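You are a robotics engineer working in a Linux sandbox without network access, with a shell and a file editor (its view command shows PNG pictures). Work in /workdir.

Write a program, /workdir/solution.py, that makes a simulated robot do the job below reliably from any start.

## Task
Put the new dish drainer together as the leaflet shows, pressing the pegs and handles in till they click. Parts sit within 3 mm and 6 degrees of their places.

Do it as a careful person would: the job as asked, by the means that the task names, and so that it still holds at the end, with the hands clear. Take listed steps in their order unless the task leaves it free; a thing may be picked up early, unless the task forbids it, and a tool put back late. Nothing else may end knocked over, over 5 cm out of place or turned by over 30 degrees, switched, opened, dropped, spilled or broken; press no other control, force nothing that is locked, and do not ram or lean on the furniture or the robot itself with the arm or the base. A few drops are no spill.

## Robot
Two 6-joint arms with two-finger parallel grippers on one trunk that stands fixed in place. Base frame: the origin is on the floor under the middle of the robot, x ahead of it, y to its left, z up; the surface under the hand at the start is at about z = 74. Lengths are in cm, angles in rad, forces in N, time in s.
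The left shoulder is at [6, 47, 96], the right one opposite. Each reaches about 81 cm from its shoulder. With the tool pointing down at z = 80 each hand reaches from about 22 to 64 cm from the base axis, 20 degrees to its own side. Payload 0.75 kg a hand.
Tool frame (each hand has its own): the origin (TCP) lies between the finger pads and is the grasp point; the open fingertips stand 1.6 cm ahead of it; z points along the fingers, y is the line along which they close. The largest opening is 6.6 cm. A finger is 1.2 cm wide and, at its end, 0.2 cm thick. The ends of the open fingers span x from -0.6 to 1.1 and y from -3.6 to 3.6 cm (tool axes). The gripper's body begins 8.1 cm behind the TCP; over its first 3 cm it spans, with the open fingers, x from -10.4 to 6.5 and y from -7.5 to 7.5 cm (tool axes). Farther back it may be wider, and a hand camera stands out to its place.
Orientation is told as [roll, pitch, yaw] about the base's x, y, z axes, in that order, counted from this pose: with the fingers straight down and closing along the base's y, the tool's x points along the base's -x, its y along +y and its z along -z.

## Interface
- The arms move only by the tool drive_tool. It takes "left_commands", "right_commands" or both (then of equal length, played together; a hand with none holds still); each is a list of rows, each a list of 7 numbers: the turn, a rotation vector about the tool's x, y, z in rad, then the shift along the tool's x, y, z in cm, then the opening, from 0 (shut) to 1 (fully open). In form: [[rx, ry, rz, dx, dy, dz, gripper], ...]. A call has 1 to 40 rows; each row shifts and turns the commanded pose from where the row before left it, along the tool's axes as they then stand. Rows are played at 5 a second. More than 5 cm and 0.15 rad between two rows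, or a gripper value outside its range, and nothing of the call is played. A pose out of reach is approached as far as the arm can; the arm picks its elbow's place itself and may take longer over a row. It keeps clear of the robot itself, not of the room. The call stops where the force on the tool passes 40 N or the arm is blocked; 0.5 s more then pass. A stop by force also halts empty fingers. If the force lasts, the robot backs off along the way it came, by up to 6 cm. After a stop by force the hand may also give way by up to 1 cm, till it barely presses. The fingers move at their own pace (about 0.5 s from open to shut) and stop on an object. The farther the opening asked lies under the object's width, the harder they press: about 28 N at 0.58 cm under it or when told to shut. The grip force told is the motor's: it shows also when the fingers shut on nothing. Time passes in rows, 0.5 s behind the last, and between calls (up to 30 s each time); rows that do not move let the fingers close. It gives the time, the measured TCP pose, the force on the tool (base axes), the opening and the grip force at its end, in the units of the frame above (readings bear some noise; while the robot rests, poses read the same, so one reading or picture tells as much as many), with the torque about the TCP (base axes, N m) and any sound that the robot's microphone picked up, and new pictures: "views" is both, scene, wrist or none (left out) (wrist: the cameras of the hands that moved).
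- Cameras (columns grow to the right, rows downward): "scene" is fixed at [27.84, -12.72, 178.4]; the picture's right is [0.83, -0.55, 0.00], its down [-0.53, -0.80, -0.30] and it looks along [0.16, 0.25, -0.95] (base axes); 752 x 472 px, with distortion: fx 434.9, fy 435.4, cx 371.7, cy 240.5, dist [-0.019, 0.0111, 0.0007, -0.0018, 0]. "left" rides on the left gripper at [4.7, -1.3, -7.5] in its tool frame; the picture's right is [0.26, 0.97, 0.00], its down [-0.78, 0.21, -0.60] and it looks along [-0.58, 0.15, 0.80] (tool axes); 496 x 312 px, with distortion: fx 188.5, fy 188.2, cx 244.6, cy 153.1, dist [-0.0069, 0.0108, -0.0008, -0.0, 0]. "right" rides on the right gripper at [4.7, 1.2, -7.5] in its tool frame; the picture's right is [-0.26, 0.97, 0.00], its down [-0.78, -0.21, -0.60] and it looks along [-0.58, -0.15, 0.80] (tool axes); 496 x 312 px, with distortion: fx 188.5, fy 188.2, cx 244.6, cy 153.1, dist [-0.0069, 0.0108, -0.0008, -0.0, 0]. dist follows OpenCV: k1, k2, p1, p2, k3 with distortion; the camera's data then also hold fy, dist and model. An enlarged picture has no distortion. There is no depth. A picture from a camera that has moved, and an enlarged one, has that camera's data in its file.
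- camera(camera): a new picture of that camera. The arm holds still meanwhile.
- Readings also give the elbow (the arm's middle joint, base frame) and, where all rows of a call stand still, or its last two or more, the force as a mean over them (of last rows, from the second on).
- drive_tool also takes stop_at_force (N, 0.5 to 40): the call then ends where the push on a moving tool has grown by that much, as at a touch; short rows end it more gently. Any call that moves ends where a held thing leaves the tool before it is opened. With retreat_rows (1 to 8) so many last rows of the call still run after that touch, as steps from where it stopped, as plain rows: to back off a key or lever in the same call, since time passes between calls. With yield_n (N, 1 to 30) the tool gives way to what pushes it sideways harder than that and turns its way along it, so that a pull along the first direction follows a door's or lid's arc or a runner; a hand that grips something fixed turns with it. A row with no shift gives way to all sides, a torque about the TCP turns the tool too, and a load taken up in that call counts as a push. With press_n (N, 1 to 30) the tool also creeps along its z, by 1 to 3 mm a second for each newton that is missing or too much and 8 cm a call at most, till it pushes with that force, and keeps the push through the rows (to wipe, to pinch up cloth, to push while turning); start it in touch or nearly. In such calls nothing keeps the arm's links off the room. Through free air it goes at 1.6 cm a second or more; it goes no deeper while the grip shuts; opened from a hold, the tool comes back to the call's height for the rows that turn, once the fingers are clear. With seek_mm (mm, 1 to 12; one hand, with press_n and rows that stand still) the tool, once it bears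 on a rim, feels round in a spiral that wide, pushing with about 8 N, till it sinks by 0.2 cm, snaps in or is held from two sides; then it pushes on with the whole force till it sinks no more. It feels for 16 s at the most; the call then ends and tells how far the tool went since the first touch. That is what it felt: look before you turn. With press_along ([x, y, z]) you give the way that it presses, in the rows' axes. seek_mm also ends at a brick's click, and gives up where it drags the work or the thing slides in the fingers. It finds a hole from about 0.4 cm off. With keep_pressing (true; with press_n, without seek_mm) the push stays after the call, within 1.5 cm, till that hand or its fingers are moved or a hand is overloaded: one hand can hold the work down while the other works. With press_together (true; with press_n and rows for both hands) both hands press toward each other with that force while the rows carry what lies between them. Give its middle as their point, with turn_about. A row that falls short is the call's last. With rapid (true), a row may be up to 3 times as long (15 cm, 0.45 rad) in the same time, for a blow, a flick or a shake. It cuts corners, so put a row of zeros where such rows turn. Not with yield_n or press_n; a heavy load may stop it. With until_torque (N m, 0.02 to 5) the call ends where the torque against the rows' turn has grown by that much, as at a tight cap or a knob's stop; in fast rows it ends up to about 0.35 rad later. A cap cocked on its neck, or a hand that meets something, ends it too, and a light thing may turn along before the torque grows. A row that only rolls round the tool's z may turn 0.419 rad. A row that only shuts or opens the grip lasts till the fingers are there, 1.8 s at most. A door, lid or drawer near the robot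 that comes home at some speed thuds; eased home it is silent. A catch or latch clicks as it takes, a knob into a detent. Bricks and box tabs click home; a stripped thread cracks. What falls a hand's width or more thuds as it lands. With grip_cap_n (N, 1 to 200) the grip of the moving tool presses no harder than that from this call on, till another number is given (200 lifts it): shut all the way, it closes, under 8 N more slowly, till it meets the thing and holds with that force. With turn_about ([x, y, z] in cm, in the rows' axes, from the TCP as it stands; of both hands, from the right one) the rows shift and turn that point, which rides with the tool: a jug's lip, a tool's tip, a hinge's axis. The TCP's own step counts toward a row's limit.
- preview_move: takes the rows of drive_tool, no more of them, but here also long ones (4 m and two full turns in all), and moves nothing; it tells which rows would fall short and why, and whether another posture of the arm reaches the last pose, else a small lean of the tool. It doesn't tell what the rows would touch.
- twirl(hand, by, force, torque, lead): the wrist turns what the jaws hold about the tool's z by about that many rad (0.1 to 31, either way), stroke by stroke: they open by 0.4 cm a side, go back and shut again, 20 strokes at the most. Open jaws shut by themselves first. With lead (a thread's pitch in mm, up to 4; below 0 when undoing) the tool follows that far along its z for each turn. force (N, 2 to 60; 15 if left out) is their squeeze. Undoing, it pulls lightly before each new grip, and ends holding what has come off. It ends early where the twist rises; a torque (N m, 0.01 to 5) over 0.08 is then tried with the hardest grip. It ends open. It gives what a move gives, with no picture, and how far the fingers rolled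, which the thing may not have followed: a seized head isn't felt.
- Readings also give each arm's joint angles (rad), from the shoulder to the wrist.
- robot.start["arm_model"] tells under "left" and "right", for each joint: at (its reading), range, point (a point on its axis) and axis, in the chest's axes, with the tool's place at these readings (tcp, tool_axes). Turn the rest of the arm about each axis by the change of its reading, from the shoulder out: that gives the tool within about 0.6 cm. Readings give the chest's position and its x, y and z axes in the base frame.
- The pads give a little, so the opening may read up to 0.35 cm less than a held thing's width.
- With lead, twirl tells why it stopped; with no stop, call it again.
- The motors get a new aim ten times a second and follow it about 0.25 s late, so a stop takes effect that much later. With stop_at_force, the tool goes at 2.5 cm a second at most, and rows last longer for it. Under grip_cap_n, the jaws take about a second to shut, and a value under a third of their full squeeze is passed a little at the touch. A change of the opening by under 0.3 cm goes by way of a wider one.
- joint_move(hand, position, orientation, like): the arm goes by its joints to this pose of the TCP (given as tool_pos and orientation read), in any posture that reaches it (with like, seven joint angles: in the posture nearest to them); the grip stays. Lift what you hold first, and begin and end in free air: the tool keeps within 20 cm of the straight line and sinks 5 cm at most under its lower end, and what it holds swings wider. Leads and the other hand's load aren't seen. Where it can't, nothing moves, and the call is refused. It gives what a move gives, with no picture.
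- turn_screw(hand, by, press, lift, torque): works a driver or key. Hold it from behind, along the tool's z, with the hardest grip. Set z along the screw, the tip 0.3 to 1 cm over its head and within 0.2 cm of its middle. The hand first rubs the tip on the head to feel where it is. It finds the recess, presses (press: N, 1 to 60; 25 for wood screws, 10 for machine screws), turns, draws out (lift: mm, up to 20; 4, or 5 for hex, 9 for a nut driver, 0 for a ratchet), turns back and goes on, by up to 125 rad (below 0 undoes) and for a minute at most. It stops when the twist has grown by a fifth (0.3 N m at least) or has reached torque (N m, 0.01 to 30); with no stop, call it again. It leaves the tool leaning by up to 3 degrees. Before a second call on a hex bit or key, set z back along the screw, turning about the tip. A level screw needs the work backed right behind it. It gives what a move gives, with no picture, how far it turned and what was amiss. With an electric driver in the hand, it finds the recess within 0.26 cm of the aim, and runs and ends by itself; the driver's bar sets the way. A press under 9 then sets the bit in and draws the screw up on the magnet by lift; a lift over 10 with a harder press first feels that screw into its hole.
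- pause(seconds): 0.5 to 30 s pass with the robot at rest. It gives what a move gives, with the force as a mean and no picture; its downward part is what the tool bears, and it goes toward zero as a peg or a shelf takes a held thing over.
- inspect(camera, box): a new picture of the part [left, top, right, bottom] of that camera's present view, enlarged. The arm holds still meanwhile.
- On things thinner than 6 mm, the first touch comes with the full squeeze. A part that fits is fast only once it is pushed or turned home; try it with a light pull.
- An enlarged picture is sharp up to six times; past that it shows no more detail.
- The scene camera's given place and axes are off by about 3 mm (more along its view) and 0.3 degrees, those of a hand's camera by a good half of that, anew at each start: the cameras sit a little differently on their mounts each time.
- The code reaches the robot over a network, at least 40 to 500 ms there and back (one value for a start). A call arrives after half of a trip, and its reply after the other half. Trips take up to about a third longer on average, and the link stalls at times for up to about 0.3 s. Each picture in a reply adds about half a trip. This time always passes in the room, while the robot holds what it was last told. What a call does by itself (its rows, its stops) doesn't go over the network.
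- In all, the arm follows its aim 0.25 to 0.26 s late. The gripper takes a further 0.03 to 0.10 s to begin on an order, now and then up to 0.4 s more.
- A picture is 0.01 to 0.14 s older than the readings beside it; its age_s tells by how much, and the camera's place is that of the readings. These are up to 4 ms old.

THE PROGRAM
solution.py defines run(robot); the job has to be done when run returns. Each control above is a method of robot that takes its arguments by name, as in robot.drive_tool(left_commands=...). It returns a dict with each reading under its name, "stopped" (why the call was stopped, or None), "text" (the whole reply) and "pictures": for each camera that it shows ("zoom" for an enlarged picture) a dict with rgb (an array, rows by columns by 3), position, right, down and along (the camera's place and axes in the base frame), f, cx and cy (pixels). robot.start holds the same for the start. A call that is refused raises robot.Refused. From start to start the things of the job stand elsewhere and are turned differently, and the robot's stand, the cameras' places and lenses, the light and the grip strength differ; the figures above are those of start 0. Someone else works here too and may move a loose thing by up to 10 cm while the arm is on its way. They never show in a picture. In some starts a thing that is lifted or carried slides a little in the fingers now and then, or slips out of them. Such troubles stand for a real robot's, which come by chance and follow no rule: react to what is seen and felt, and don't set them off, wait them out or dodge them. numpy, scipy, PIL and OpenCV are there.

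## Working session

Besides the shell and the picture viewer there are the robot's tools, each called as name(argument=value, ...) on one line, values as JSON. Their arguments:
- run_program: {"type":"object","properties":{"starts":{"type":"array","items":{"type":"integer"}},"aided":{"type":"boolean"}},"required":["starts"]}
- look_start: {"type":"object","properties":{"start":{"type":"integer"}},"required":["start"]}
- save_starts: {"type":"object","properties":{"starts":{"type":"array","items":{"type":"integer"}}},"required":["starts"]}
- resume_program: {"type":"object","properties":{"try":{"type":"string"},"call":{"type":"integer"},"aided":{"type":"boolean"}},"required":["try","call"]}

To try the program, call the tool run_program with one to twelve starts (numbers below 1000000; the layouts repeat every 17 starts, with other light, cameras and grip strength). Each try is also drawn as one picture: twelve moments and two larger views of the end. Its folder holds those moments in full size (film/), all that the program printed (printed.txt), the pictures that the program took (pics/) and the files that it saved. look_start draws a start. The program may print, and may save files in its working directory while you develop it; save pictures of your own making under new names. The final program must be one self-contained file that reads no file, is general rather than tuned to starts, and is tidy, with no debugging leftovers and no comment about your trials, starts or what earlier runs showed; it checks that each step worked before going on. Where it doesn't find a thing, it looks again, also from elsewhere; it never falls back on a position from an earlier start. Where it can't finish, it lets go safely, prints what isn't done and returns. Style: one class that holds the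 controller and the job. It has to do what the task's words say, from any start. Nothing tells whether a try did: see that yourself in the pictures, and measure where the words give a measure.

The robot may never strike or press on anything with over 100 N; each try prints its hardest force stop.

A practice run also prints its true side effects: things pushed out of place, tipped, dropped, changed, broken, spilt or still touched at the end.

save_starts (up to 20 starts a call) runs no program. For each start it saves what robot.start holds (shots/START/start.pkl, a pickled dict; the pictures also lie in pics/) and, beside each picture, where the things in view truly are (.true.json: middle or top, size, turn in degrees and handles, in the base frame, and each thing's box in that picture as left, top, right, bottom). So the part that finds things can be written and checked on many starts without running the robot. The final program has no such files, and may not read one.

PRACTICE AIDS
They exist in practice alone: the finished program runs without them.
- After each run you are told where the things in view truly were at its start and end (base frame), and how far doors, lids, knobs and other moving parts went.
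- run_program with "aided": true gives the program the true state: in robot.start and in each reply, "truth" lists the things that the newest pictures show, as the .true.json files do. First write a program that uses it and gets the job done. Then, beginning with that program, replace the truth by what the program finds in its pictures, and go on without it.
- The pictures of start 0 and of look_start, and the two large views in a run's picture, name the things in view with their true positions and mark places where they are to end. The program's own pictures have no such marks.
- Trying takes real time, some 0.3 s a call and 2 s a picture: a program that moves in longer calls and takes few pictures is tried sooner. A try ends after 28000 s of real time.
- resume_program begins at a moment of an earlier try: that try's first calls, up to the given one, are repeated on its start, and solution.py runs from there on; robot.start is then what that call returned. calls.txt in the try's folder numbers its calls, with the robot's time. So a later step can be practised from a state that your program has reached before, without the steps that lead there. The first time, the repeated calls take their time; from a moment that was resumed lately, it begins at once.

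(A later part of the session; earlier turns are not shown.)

```bash
cd /workdir; cat dev/e_survey.py dev/e_zplan.py
```

```text
# ---------------------------------------------------------------- the table from above

CELL = 0.5
MAP_X, MAP_Y = np.arange(12, 88, CELL), np.arange(-66, 70, CELL)
PLANAR = [1.5, 1.5, 0.02, 0.001, 0.001, 0.1]


def from_above(view, image, height):
    """An image of the view, laid out on the map's cells at this height over the table."""
    pixels = project(view, grid(MAP_X, MAP_Y, [TABLE_Z + height]))[0].reshape(len(MAP_X), -1, 2)
    return cv2.remap(image.astype(np.float32), pixels.astype(np.float32), None, cv2.INTER_LINEAR)


def colours(view):
    """Masks of the view's wood, greys, tray colour, red and teal. The wood's own colour sets the white balance."""
    r, g, b = cv2.split(np.log(cv2.GaussianBlur(view.rgb, (0, 0), 0.7) + 8))
    warm, yellow = r - g, g - b
    brown = (warm > 0.2) & (warm < 0.6) & (yellow > 0.1)
    warm, yellow = warm - np.median(warm[brown]) + 0.35, yellow - np.median(yellow[brown]) + 0.25
    light = np.exp(g - np.median(g[brown]))
    red, teal = (warm > 0.7) | ((warm > 0.14) & (yellow < 0.1) & (light < 0.65)), warm < -0.3
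    return SimpleNamespace(wood=(warm > 0.24) & ~red & (yellow > 0.1), grey=(np.abs(warm) < 0.14) & (np.abs(yellow) < 0.13),
                           tray=(warm < 0.23) & ~teal & (yellow > 0.17), red=red, teal=teal, light=light)


def table_edge(view, masks):
    """How far ahead the table begins."""
    middle = np.abs(MAP_Y) < 55
    wood = from_above(view, masks.wood * masks.light, 0)[:, middle].mean(1)
    rise = wood[3:] - wood[:-3]
    return float(MAP_X[np.argmax(rise[: len(rise) * 2 // 5])] + 1.5 * CELL)


def peaks(scores, count, apart):
    """The best few cells (x, y, layer) of scores (layer, x, y) that lie apart from each other."""
    layers, best, found = scores.argmax(0), scores.max(0), []
    for _ in range(count):
        i, j = np.unravel_index(np.argmax(best), best.shape)
        found.append((MAP_X[i], MAP_Y[j], layers[i, j]))
        best[np.hypot(MAP_X[:, None] - MAP_X[i], MAP_Y - MAP_Y[j]) < apart] = -9
    return found


def dish_guesses(view, masks, kind):
    """Poses at which a patch of the dish's colour and size lies, either way round."""
    own = masks.grey if kind == "base" else masks.tray
    patch = from_above(view, own + 0.5 * (masks.red | masks.teal), 1.0)
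    half = SHAPES[kind].edges[:, :2].max(0)
    cells, yaws, scores = grid(span(23, CELL), span(23, CELL), [0]), np.radians(np.arange(0, 180, 4)), []
    for yaw in yaws:
        out = (np.abs(carry(flat(0, 0, 0, -yaw), cells)[:, :2]) - half).max(1).reshape(int(math.sqrt(len(cells))), -1)
        inside, border, around = out < 0, (out < 0) & (out > -2), (out > 0) & (out < 2)
        kernel = 0.5 * inside / inside.sum() + 0.5 * border / border.sum() - 0.7 * around / around.sum()
        scores.append(cv2.filter2D(patch, -1, kernel.astype(np.float32)))
    return [flat(x, y, TABLE_Z, yaws[k] + flip) for x, y, k in peaks(np.array(scores), 3, 12) for flip in (0, math.pi)]


def cup_guesses(view, masks):
    """Places at which something red of a cup's size stands."""
    layers = [cv2.blur(from_above(view, masks.red, height), (9, 9)) for height in (1.0, 3.5, 6.0, 8.8)]
    beyond = np.minimum(*[cv2.blur(from_above(view, masks.red, height), (9, 9)) for height in (-5.0, 14.5)])
    scores = 0.5 * np.mean(layers, axis=0) + 0.5 * np.min(layers, axis=0) - 0.1 * beyond
    return [(x, y) for x, y, _ in peaks(scores[None], 6, 5.5) if scores[MAP_X == x, MAP_Y == y] > 0.45]


def fit_flat(view, host, contents, T, others=(), shift=1.5, turn=0.07, slack=2):
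    """Lays a thing that stands on the table, with what it holds, on a view of the scene camera."""
    things = [(host, T, -1)] + [(kind, T @ at, 1.15) for kind, at in contents]
    steps = grid(span(shift, 0.3), span(shift, 0.3), [0], [0], [0], span(turn, 0.025 if contents or host != "cup" else 0.1))
    E, score = register(view, things, others, T, PLANAR, steps, slack)
    T = E @ T
    return flat(*T[:3, 3], yaw_of(T)), score


def find_dish(view, masks, name, contents, last):
    """The pose of the base or of a tray, sought first where it last stood, and how well it fits."""
    fits = [fit_flat(view, name, contents, T) for T in last]
    if not fits or fits[0][1] < 0.5:
        for T in dish_guesses(view, masks, name):
            fits.append(fit_flat(view, name, contents, T))
            if fits[-1][1] > 0.5:
                break
    return max(fits, key=lambda fit: fit[1])


def open_ground(view, masks, things, edge):
    """For each cell of the map: how far it lies from anything but these things (kind, pose), and whether the view would show a cup there.

    Greys near the table's edge are the robot's.
    """
    known = np.zeros_like(view.hidden)
    for kind, T in things:
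        paint_hull(known, project(view, carry(T, np.vstack([SHAPES[kind].edges[:, :3], SHAPES[kind].rods[:, :3]])))[0])
    strange = from_above(view, ~masks.wood & (grown(known, 4) == 0) & (masks.light > 0.3), 0) > 0.5
    robot = (grown((from_above(view, masks.grey, 0) > 0.5).astype(np.uint8), 2) > 0) & (MAP_X[:, None] < edge + 25)
    cells = cv2.morphologyEx((strange & ~robot & (MAP_X[:, None] > edge + 2)).astype(np.uint8), cv2.MORPH_OPEN, np.ones((4, 4), np.uint8))
    inner = np.pad(np.ones_like(known)[15:-15, 15:-15], 15)
    return (CELL * (cv2.distanceTransform(1 - cells, cv2.DIST_L2, 5) - cv2.distanceTransform(cells, cv2.DIST_L2, 5)),
            (from_above(view, inner, 0) * from_above(view, inner, 9.5) > 0.5) & (grown(robot.astype(np.uint8), 4) == 0))


# ---------------------------------------------------------------- grasps

# Per kind: height of the grip on the part, its width there, the opening to come with and the one to let go with.
GRIP = dict(tall=(8.95, 0.7, 2.8, 1.3), low=(6.15, 0.7, 2.8, 1.2), handle=(6.0, 0.9, 3.0, 1.6), peg=(7.2, 1.2, 3.4, 2.4), cup=(7.4, 5.2, 6.6, 6.1))
# Parts travel this far above their seats.
CARRY = 10.9


def grasps(kind):
    """Tool poses in the part's frame by style and turn, and a cost for each style. The tool leans with its camera's side down."""
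    count = dict(peg=12, cup=4).get(kind, 2)
    styles = grid([0, 0.2, 0.36, 0.5, 0.64], [0, -0.12, 0.12] if count == 2 else [0])
    poses = [[flat(0, 0, GRIP[kind][0], 2 * math.pi * k / count) @ pose((0 if kind == "peg" else -2.4 * lean, 0, 0), (roll, 0, 0))
              @ pose(turn=(0, -lean, 0)) @ TOOL_DOWN @ pose((-0.25, 0, -0.7)) for k in range(count)] for lean, roll in styles]
    return np.array(poses), 0.5 * styles[:, 0] + 12 * styles[:, 0] ** 4 + np.abs(styles[:, 1])


GRASPS = {kind: grasps(kind) for kind in GRIP}

# The base is moved by a grip across its rim and the wall of an empty socket: place, turn and width of such grips.
RIM_GRIPS = [(x, -8.875, 0, 5.25) for x in (-10.8, -3.6, 3.6, 10.8)] + [(x, 0, QUARTER, 2.8) for x in (-15.6, 15.6)] + [(9.5, 10.665, 0, 1.67)]
# For each way to hold the base: the tool's pose in the base's frame, the width and the lean.
HOLDS = [(flat(x, y, 0.75, turn + flip) @ pose((0, 0, 0.6 * lean), (0, -lean, 0)) @ TOOL_DOWN @ pose((-0.25, 0, -1.6)), width, lean)
         for x, y, turn, width in RIM_GRIPS for flip in (0, math.pi) for lean in (0, 0.35)]


def seat_pose(seat):
    _, x, y, turn = seat
    return flat(x, y, FLOOR_Z, turn)


def balls_of(things):
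    """Balls (centre, radius) that cover the upper parts of these things (kind, pose)."""
    return np.vstack([np.zeros((0, 4))] + [np.column_stack([carry(T, SHAPES[kind].balls[:, :3]), SHAPES[kind].balls[:, 3]]) for kind, T in things])


def crowding(tools, opening, balls):
    """For each of the tool's poses, a cost for the hand's coming near the balls."""
    gaps = np.reshape([clearance(T, opening, balls) for T in tools.reshape(-1, 4, 4)], tools.shape[:-2])
    return (np.maximum(1.2 - gaps, 0) / 0.9) ** 2 + 20 * (gaps < 0)


# ---------------------------------------------------------------- where the base should stand

SHIFT_STEP, TURN_STEP, TURNS = 1.25, math.pi / 24, 48
NEVER = 1e4


def over_table(poses, points):
    """Where points of a level frame lie (pose, point, x and y) at each of its poses."""
    return np.tensordot(poses[:, :2, [0, 1, 3]], np.column_stack([points[:, :2], np.ones(len(points))]), (2, 1)).transpose(0, 2, 1)


def at_cells(image, points):
    """A map's values under the points."""
    i = np.clip((points[..., 0] - MAP_X[0]) / CELL + 0.5, 0, len(MAP_X) - 1).astype(int)
    j = np.clip((points[..., 1] - MAP_Y[0]) / CELL + 0.5, 0, len(MAP_Y) - 1).astype(int)
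    return image[i, j]


def gaps_to(T, half, radius):
    """How far each cell of the map lies outside a rounded rectangle."""
    out = np.abs(carry(inverse(T), grid(MAP_X, MAP_Y, [0]))[:, :2]) - half + radius
    return (np.linalg.norm(out.clip(0), axis=1) + out.max(1).clip(None, 0) - radius).reshape(len(MAP_X), -1)


def height_map(balls, trays):
    """For each cell, the height that the hand has to stay above."""
    heights = np.zeros((len(MAP_X), len(MAP_Y)), np.float32)
    for T in trays:
        heights[gaps_to(T, (14.5, 11.5), 1.8) < 0.2] = TABLE_Z + 1.5
    for x, y, z, radius in balls[np.argsort(balls[:, 2])]:
        centre = round((y - MAP_Y[0]) / CELL), round((x - MAP_X[0]) / CELL)
        cv2.circle(heights, centre, round((radius + 1.3) / CELL), z + radius + 0.8, -1)
    return heights


def bumps(bases, tool, opening, heights):
    """At which poses of the base the hand, at this pose in the base's frame, comes under the heights."""
    out = opening / 2
    points = carry(tool, np.vstack([grid([0.25], [-out - 0.3, out + 0.3], [1.5]), grid([-1.3, 1.8], [-out - 1.3, out + 1.3], [-1.3]),
                                    grid([-2.4, 0, 2.9], [-out - 4.4, -out - 2, out + 2, out + 4.4], [-4.1]),
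                                    grid([-2.7, 3.2], span(7.5, 2.5), [-6.5]), grid([6.7], span(3.4, 2.2), [-6.4]), grid([6.5], span(7.5, 2.5), [-8.1])]))
    points = points[TABLE_Z + points[:, 2] < heights.max()]
    return (TABLE_Z + points[:, 2] < at_cells(heights, over_table(bases, points))).any(1)


def base_lattice(base, gaps, cups, edge):
    """The poses that the base can take: poses, the present one's number, pairs of neighbours, the cost of each such move and of each pose."""
    xs, ys = base[0, 3] + span(30, SHIFT_STEP), base[1, 3] + span(30, SHIFT_STEP)
    xs = xs[(xs >= min(edge + 9, base[0, 3])) & (xs <= max(edge + 30, base[0, 3]))]
    cells = grid(xs, ys, yaw_of(base) + TURN_STEP * np.arange(TURNS))
    poses = np.tile(np.eye(4), (len(cells), 1, 1))
    poses[:, :3, :3] = Rotation.from_rotvec(cells[:, 2:] * UP).as_matrix()
    poses[:, :3, 3] = cells * [1, 1, 0] + TABLE_Z * UP
    outlines = over_table(poses, ring(17, 11.5, 1.65, 2.5)[0])
    gap = at_cells(gaps, outlines).min(1)
    here = np.argmin(np.abs(poses - base).sum((1, 2)))
    free = gap >= min(-0.6, gap[here])
    number = np.where(free, np.cumsum(free) - 1, -1).reshape(len(xs), len(ys), TURNS)
    overhang = np.maximum(edge - outlines[free, :, 0].min(1), 0)
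    unease = 0.1 * np.maximum(0.8 - gap[free], 0) + 0.002 * overhang ** 2
    toll = 1 + np.maximum(1.2 - gap[free], 0) ** 2 + 1.5 * (at_cells(cups, outlines[free]).min(1) < 2) + 0.015 * overhang ** 2
    padded, pairs, costs = np.pad(number, ((1, 1), (1, 1), (0, 0)), constant_values=-1), [], []
    for i, j, k in grid(*[[-1, 0, 1]] * 3)[14:]:
        other = np.roll(padded, (i, j, k), (0, 1, 2))[1:-1, 1:-1]
        both = (number >= 0) & (other >= 0)
        pairs.append(np.column_stack([number[both], other[both]]))
        costs.append(0.012 * math.hypot(SHIFT_STEP * i, SHIFT_STEP * j, 14 * TURN_STEP * k) * toll[pairs[-1]].sum(1))
    return SimpleNamespace(poses=poses[free], here=number.ravel()[here], pairs=np.vstack(pairs), costs=np.concatenate(costs), unease=unease, overhang=overhang)


def hold_graph(lattice, heights, effort):
    """Nodes: each pose of the base, free and then in each hold that a hand can have on it. Links: taking hold, letting go and dragging."""
    count = len(lattice.poses)
    holds, states, links = [(None, -1)], [np.arange(count)], []
    for hand in SHOULDER:
        for k, (G, width, lean) in enumerate(HOLDS):
            cost = effort(hand, lattice.poses @ G, 1.0)
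            able = np.flatnonzero(cost < 1)
            able = able[~bumps(lattice.poses[able], G, width, heights)]
            node = np.full(count, -1)
            node[able] = sum(map(len, states)) + np.arange(len(able))
            ends = able[~bumps(lattice.poses[able], G, width + 1.3, heights)]
            ends_cost = 0.7 + lean + cost[ends]
            pairs = node[lattice.pairs]
            both = (pairs >= 0).all(1)
            links += [np.column_stack([ends, node[ends], ends_cost, np.full(len(ends), k)]),
                      np.column_stack([pairs[both], lattice.costs[both] * (1 + cost[lattice.pairs[both, 0]]), np.full(both.sum(), k)])]
            holds += [(hand, k)]
            states.append(able)
    return SimpleNamespace(links=np.vstack(links), state=np.concatenate(states), hold=np.repeat(np.arange(len(holds)), list(map(len, states))), holds=holds)


def after_drags(graph, costs, filled):
    """The least cost of each pose if the base may first be dragged, with these seats filled; and the node from which each node is reached."""
    balls = balls_of([(seat[0], seat_pose(seat)) for seat in filled])
    usable = np.array([clearance(G, width + 1.3, balls) > 0.6 and all(math.dist(seat[1:3], G[:2, 3]) > 3 for seat in filled) for G, width, _ in HOLDS])
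    a, b, cost, _ = graph.links[usable[graph.links[:, 3].astype(int)]].T
    source, known, cost = len(graph.state), np.flatnonzero(costs < NEVER), cost * (1 + len(filled) / 14)
    matrix = csr_matrix((np.r_[cost, cost, costs[known] + 1], (np.r_[a, b, np.full(len(known), source)], np.r_[b, a, known])), (source + 1,) * 2)
    least, before = dijkstra(matrix, indices=source, return_predecessors=True)
    return least[: len(costs)] - 1, before


def cheapest_course(lattice, graph, steps, filled, seating, reluctance):
    """The drags and seatings that finish the job.

    steps: for each, the orders of (seat, part) that it may be done in. seating gives the cost of one for each pose of the base.
    reluctance: what it costs more to begin with a drag.
    """
    elsewhere = np.arange(len(lattice.poses)) != lattice.here
    costs, history = np.where(elsewhere, np.inf, 0), []
    for orders in steps:
        first, tried = after_drags(graph, costs, filled), []
        if not history:
            first[0][elsewhere] += reluctance
        for order in orders:
            done, trail = list(filled), []
            for seat, part in order:
                if not trail:
                    mine, before = first
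                elif seat[0] in ("tall", "low"):
                    before = None
                else:
                    mine, before = after_drags(graph, mine, done)
                mine = mine + seating(seat, part, done)
                done.append(seat)
                trail.append((seat, part, before))
            tried.append((mine, trail))
        costs, filled = np.min([mine for mine, _ in tried], axis=0), done
        history.append(tried)
    costs = costs + 0.3 * np.maximum(lattice.overhang - 1, 0)
    node, course = int(np.argmin(costs)), []
    total = costs[node]
    for tried in history[::-1] if total < NEVER else []:
        for seat, part, before in min(tried, key=lambda option: option[0][node])[1][::-1]:
            course.append(SimpleNamespace(seat=seat, part=part, path=[]))
            while before is not None and before[node] < len(graph.state):
                held, node = graph.hold[node], before[node]
                if graph.hold[node] and not held:
                    hand, k = graph.holds[graph.hold[node]]
                    course.append(SimpleNamespace(seat=None, hand=hand, hold=HOLDS[k], path=[]))
                if graph.hold[node]:
                    course[-1].path.insert(0, lattice.poses[graph.state[node]])
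    return course[::-1], total
```

```bash
cd /workdir; sed -n 1,310p dev/f_job.py
```

```text
# ---------------------------------------------------------------- the job

WRIST_BOX = [90, 0, 406, 199]
# The empty hand comes over a thing with its TCP at this height.
HOVER_Z = TABLE_Z + 14.2
# Where a part's foot is slid over the rim of its socket: first across the part, then round a spiral.
SEARCH = [(0, 0), (0, 0.22), (0, -0.22)] + [((0.22 + 0.018 * k) * math.sin(k), -(0.22 + 0.018 * k) * math.cos(k)) for k in range(1, 16)]
CLICKING, ARCHES = ("handle", "peg"), ("tall", "low", "handle")


class DrainerJob:
    """Puts the drainer together. A step that does not work out raises RuntimeError."""

    def __init__(self, robot):
        self.robot, self.state, self.snapped = robot, robot.start, False
        self.arms = {}
        for hand in SHOULDER:
            read = self.read(hand)
            self.arms[hand] = SimpleNamespace(aim=read, opening=FULL_OPENING, sag=np.zeros(6), skew=np.zeros(6), parked=False,
                                              mount=inverse(read) @ make_view(robot.start["pictures"][hand]).T)
        self.dishes, self.edge, self.open_ground, self.in_sight = {}, None, None, None
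        # A part's host is a dish, a hand or None for the table; "at" is its pose there.
        starts = [(kind, tray, flat(x, y, FLOOR_Z)) for tray in HOLDERS for kind, x, y in HOLDERS[tray]] + [("cup", None, None)] * 2
        self.parts = [SimpleNamespace(kind=kind, host=host, at=at, seat=None, tried={hand: np.zeros(len(GRASPS[kind][1])) for hand in SHOULDER})
                      for kind, host, at in starts]
        self.filled, self.troubles, self.drags = [], 0, 0

    # ------------------------------------------------------------ moving

    def read(self, hand):
        return tool_pose(self.state[hand + "_tool_pos"], self.state[hand + "_orientation"])

    def skewed(self, hand, T, sign=1):
        """From poses as the motors read them to the true ones, or back."""
        turn = flat(0, 0, 0, bearing(hand, T.reshape(-1, 4, 4).mean(0)))[:3, :3]
        return moved(T, sign * (self.arms[hand].skew.reshape(2, 3) @ turn.T).ravel())

    def tool(self, hand):
        return self.skewed(hand, self.read(hand))

    def effort(self, hand, tools, margin=0.0):
        return strain(hand, self.skewed(hand, tools, -1), margin)

    def listen(self, reply):
        self.snapped |= any(word in reply["text"] for word in ("snap", "click"))
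        self.note("", reply=reply)
        return reply

    def drive(self, hand, aims):
        """Plays the aims with the hand's present opening."""
        arm = self.arms[hand]
        aims = [pose_of(hand, joints_of(hand, T)) for T in aims]
        rows = rows_through([arm.aim, *aims], arm.opening)
        for first in range(0, len(rows), 40):
            self.state = self.listen(self.robot.drive_tool(**{hand + "_commands": rows[first:first + 40]}, views="none"))
            if self.state["stopped"]:
                arm.aim = self.read(hand)
                raise RuntimeError(f"the {hand} arm was stopped: {self.state['stopped']}")
        arm.aim = aims[-1]

    def track(self, hand, targets, pace, load=0.0):
        """Aims that take the tool on straight lines through true poses, leading each joint by its play, and the last joint angles."""
        arm = self.arms[hand]
        corners = [self.read(hand)] + [self.skewed(hand, T, -1) for T in targets]
        q, side, aims = joints_of(hand, corners[0]), np.zeros(6), []
        for A, B in zip(corners, corners[1:]):
            for T in line(hand, A, B, pace):
                goal = joints_of(hand, T)
                turning = np.abs(goal - q) > 0.0008
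                side, q = np.where(turning, np.sign(goal - q), side), np.where(turning, goal, q)
                aims.append(pose_of(hand, goal - arm.sag + load + play(goal) * side))
        return aims, goal

    def go(self, hand, *targets, pace=3.5, learn=0.0):
        """Through the poses. After a way through free air, this share of what is missing is put down to the joints' sag."""
        arm = self.arms[hand]
        aims, goal = self.track(hand, targets, pace)
        self.drive(hand, aims + aims[-1:] * 2 + [pose_of(hand, goal - arm.sag)])
        arm.sag += learn * np.clip(joints_of(hand, self.read(hand)) - goal, -0.02, 0.02)

    def settle(self, hand, target, point=(0, 0, 0), within=0.2):
        """Brings this point of the tool right over its place. Each joint comes from the side that a way down would take."""
        arm = self.arms[hand]
        for gain in (0.8, 0.5, 0.4, 0.3):
            aims, goal = self.track(hand, [target], 1.2)
            lead = play(goal) * np.where(joints_of(hand, lifted(pose_of(hand, goal), -1)) - goal > -0.0008, 1, -1)
            back, forth, middle = (pose_of(hand, goal - arm.sag + share * lead) for share in (-1.1, 1, 0))
            self.drive(hand, aims[:-1] + [back] * 3 + [forth] * 3 + [middle])
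            arm.sag += gain * np.clip(joints_of(hand, self.read(hand)) - goal, -0.02, 0.02)
            miss = carry(self.tool(hand), point) - carry(target, point)
            self.note("settle", miss)
            if math.hypot(*miss[:2]) < within and abs(miss[2]) < 0.3:
                break

    def bear(self, hand, force, over):
        """Slides the tool, level, to over that pose while it bears down with this force; tells how far it sank."""
        height = self.tool(hand)[2, 3]
        target = lifted(over, height - over[2, 3])
        q = joints_of(hand, self.skewed(hand, target, -1))
        torque = joint_rates(hand, q)[2] * -force / 100
        slide, _ = self.track(hand, [target], 0.15, torque / STIFFNESS)
        down = pose_of(hand, q - self.arms[hand].sag + play(q) * np.clip(torque / 0.2, -1, 1) + torque / STIFFNESS)
        self.drive(hand, slide + slide[-1:] + [down] * 3)
        return height - self.tool(hand)[2, 3]

    def relax(self, hand):
        self.drive(hand, [pose_of(hand, joints_of(hand, self.read(hand)) - self.arms[hand].sag)] * 3)

    def set_opening(self, hand, opening):
        self.arms[hand].opening = opening
        self.drive(hand, [self.arms[hand].aim] * 3)
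        return self.state[hand + "_opening"]

    def rise(self, hand):
        """Straight up till the hand and what it holds are over everything, gently at first."""
        T, part = self.tool(hand), self.held(hand)
        way = TABLE_Z + FLOOR_Z + CARRY - self.place_of(part)[2, 3] if part else HOVER_Z - T[2, 3]
        if way > 0.5:
            first, _ = self.track(hand, [lifted(T, min(way, 2.4))], 0.6)
            rest, goal = self.track(hand, [lifted(T, way)], 1.6)
            self.drive(hand, first + rest[1:] + rest[-1:] + [pose_of(hand, goal - self.arms[hand].sag)])

    def gate(self, hand, x, y, z):
        """A pose on the hand's own side, with the wrist unturned."""
        place = x, math.copysign(y, SHOULDER[hand][1]), z
        return tool_pose(place, (0, 0, bearing(hand, pose(place))))

    def park(self, hand):
        """Takes the hand out of the scene camera's view and the other hand's way."""
        if not self.arms[hand].parked:
            self.rise(hand)
            self.go(hand, lifted(self.tool(hand), 1.5), self.gate(hand, 27, 26, 103), self.gate(hand, 12, 19, 102), self.gate(hand, -2, 21, 100))
            self.arms[hand].parked = True

    def travel(self, hand, T):
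        """Over everything to a pose that is itself high enough."""
        arm = self.arms[hand]
        for other in SHOULDER.keys() - {hand}:
            self.park(other)
        self.rise(hand)
        gates = [self.gate(hand, 12, 19, 102), self.gate(hand, 27, 26, 103)] if arm.parked else [lifted(self.tool(hand), 1.5)]
        arm.parked = False
        self.go(hand, *gates, lifted(T, 2.0), T, learn=0.7)

    # ------------------------------------------------------------ seeing

    def held(self, hand):
        return next((part for part in self.parts if part.host == hand), None)

    def place_of(self, part):
        if part.host in SHOULDER:
            return self.tool(part.host) @ part.at
        return self.dishes[part.host] @ part.at if part.host else part.at

    def standing(self, *but):
        """The parts (kind, pose) that stand on the table or in a dish."""
        return [(p.kind, self.place_of(p)) for p in self.parts if p.host not in SHOULDER and p.at is not None and not any(p is q for q in but)]

    def group(self, host):
        return [(host, self.dishes[host], -1)] + [(p.kind, self.place_of(p), 1.15) for p in self.parts if p.host == host]

    def look(self, camera, box=None):
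        rows, columns, _ = self.robot.start["pictures"][camera]["rgb"].shape
        box = np.clip(box or [0, 0, columns, rows], 0, [columns, rows] * 2).astype(int).tolist()
        return make_view(self.listen(self.robot.inspect(camera=camera, box=box))["pictures"]["zoom"])

    def scene_zoom(self, point, half):
        whole = make_view(self.robot.start["pictures"]["scene"])
        middle, depth = project(whole, point)
        return self.look("scene", [*(middle - half * whole.f / depth), *(middle + half * whole.f / depth)])

    def wrist_view(self, hand, box=WRIST_BOX):
        """A view of the hand's camera, in which a held part has been located."""
        arm, part, opening = self.arms[hand], self.held(hand), self.state[hand + "_opening"]
        view = self.look(hand, box)
        view.read = view.T @ inverse(arm.mount)
        view.tool = self.skewed(hand, view.read)
        view.T = view.tool @ arm.mount
        if part:
            self.check_grip(hand)
            view.fingers = arm.mount, opening
            self.locate_held(view, part)
            view.fingers = None
            view.hidden |= grown(silhouette(view, part.kind, view.tool @ part.at), 2)
        hide_fingers(view, view.tool, opening)
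        return view

    def table_views(self):
        """Views of the table: from the scene camera, then from each free hand held high."""
        for hand in SHOULDER:
            self.park(hand)
        yield self.look("scene")
        for hand, y in [(hand, y) for hand in SHOULDER if not self.held(hand) for y in (52, 18)]:
            self.travel(hand, self.gate(hand, 32, y, 104))
            yield self.wrist_view(hand, None)

    def survey(self):
        """Finds the base, the trays, the loose cups and the free ground."""
        dishes, cups, scene = ["base", *HOLDERS], [part for part in self.parts if not part.host], None
        for view in self.table_views():
            masks = colours(view)
            scene = scene or (view, masks)
            self.edge = self.edge or table_edge(view, masks)
            for name in list(dishes):
                contents = [(p.kind, p.at) for p in self.parts if p.host == name]
                T, score = find_dish(view, masks, name, contents, [self.dishes[name]] if name in self.dishes else [])
                self.note("survey", name, score, T[:2, 3], math.degrees(yaw_of(T)))
                if score > 0.3:
                    self.dishes[name] = T
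                if score > 0.3 or not (contents or name == "base"):
                    dishes.remove(name)
            if cups and not dishes:
                cups = self.find_cups(view, masks, cups, view is scene[0])
            if not cups and not dishes:
                break
        else:
            raise RuntimeError(f"not in sight: {', '.join(dishes + [cup.kind for cup in cups])}")
        self.open_ground, self.in_sight = open_ground(*scene, self.standing() + list(self.dishes.items()), self.edge)
        self.note("surveyed", view=scene[0])

    def find_cups(self, view, masks, cups, zoom):
        """Gives these cups the places of the cups that the view shows; tells which are left over."""
        others, found = [(kind, T, -1) for kind, T in self.standing(*cups)], []
        for x, y in cup_guesses(view, masks):
            inside = [name for name, T in self.dishes.items() if (np.abs(carry(inverse(T), (x, y, 0))[:2]) < SHAPES[name].edges[:, :2].max(0) - 1.5).all()]
            if "base" not in inside and x > self.edge:
                fits = [fit_flat(view, "cup", [], flat(x, y, TABLE_Z + FLOOR_Z * bool(inside), yaw), others, 1.5, 0.2) for yaw in (0, 0.52, 1.05)]
                found.append(max(fits, key=lambda fit: fit[1]))
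        cups = list(cups)
        for T, score in sorted(found, key=lambda fit: -fit[1]):
            if cups and score > 0.35 and all(math.dist(T[:2, 3], P[:2, 3]) > 5 for kind, P in self.standing(*cups) if kind == "cup"):
                cup = cups.pop(int(np.argmin([0 if cup.at is None else math.dist(cup.at[:2, 3], T[:2, 3]) for cup in cups])))
                cup.at = fit_flat(self.scene_zoom(T[:3, 3] + 5 * UP, 10), "cup", [], T, others, 0.6, 0.2, 4)[0] if zoom else T
                self.note("survey cup", score, cup.at[:3, 3], math.degrees(yaw_of(cup.at)))
        return cups

    def locate_held(self, view, part):
        """Finds how the part lies in the fingers: about as it was gripped, unless the view plainly shows that it has slid."""
        frame = view.tool @ pose((0.25, 0, 0.7))
        slides = grid(span(0.6, 0.15), [0], span(1.05, 0.15), [0], span(0.15, 0.03), [0])
        slides = (slides.reshape(-1, 3) @ frame[:3, :3].T).reshape(-1, 6)
        slid, slid_score = register(view, [(part.kind, view.tool @ part.at, -1)], (), frame, [0.5, 0.15, 0.6, 0.05, 0.08, 0.02], slides, 3)
        kept, score = register(view, [(part.kind, view.tool @ part.gripped, -1)], (), frame, [0.12, 0.12, 0.1, 0.03, 0.02, 0.02])
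        slid, kept = inverse(view.tool) @ slid @ view.tool @ part.at, inverse(view.tool) @ kept @ view.tool @ part.gripped
        self.note("held", score, step_between(part.gripped, kept), slid_score, step_between(part.gripped, slid))
        if slid_score > max(0.35, score + (0.15 if part.kind in CLICKING and not part.pressed else 0.05)):
            part.at = slid
        elif score > 0.3:
            part.at = kept

    def sight(self, hand, things, wide=False):
        """Finds how the hand truly stands from where its camera sees these things."""
        view = self.wrist_view(hand)
        for steps in [None][wide:] + [grid([0], [0], [0], span(0.14, 0.014), span(0.14, 0.014), span(0.12, 0.03))]:
            E, score = register(view, things, (), pose(view.T[:3, 3]), [1.5, 1.5, 1.0, 0.06, 0.06, 0.06], steps)
            if score > 0.55:
                break
        view.tool, view.T = inverse(E) @ view.tool, inverse(E) @ view.T
        skew = step_between(view.read, view.tool).reshape(2, 3) @ flat(0, 0, 0, bearing(hand, view.read))[:3, :3]
        self.note("hand", things[0][0], score, skew.ravel(), view=view)
        if score < (0.45 if wide and not self.troubles else 0.33) or np.linalg.norm(skew[0]) > 3.5 or np.linalg.norm(skew[1]) > 0.2:
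            raise RuntimeError(f"the {things[0][0]} is not where it was")
        self.arms[hand].skew = skew.ravel()
        return view

    # ------------------------------------------------------------ handling

    def check_grip(self, hand):
        part = self.held(hand)
        if abs(self.state[hand + "_opening"] - GRIP[part.kind][1]) > 0.4:
            raise RuntimeError(f"the {part.kind} is not in the fingers")

    def come_over(self, hand, T, things, opening, height):
        """Brings the open hand to this height over T by the sight of these things; gives the last view."""
        self.rise(hand)
        self.arms[hand].opening = opening
        high = lifted(T, HOVER_Z - T[2, 3])
        self.travel(hand, high)
        self.sight(hand, things, wide=True)
        self.go(hand, high, lifted(T, height), pace=1.6, learn=0.5)
        return self.sight(hand, things)

    def pick(self, hand, part, G):
        kind, P = part.kind, self.place_of(part)
        clear = SHAPES[kind].balls[:, 2].max() - GRIP[kind][0] + 1.3
        view = self.come_over(hand, P @ G, self.group(part.host) if part.host else [(kind, P, 0.8)], GRIP[kind][2], clear + 1.4)
        if part.host:
            E, score = register(view, [(kind, P, 1.15)], (), P, [0.1, 0.1, 0.02, 0.02, 0.02, 0.02])
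            self.note("part", score, step_between(P, E @ P))
            if score < 0.3:
                raise RuntimeError(f"the {kind} is not in its holder")
            P = E @ P
        self.settle(hand, lifted(P @ G, clear + 0.8), within=0.3)
        self.settle(hand, P @ G)
        at = inverse(self.tool(hand)) @ P
        width = self.set_opening(hand, 0)
        self.note("grip", width, self.state[hand + "_grip_force"])
        if abs(width - GRIP[kind][1]) > 0.4:
            self.set_opening(hand, GRIP[kind][2])
            raise RuntimeError(f"the fingers missed the {kind}")
        at[1, 3] -= carry(at, GRIP[kind][0] * UP)[1]
        part.home = part.host, part.at
        part.host, part.at, part.gripped, part.pressed, part.rounds = hand, at, at, False, 0
        self.rise(hand)

    def aim(self, part, place, height, aside=(0, 0)):
        """The tool's pose that holds the part so high over the place, and so far aside in the place's axes."""
        return place @ pose((*aside, height)) @ inverse(part.at)
```

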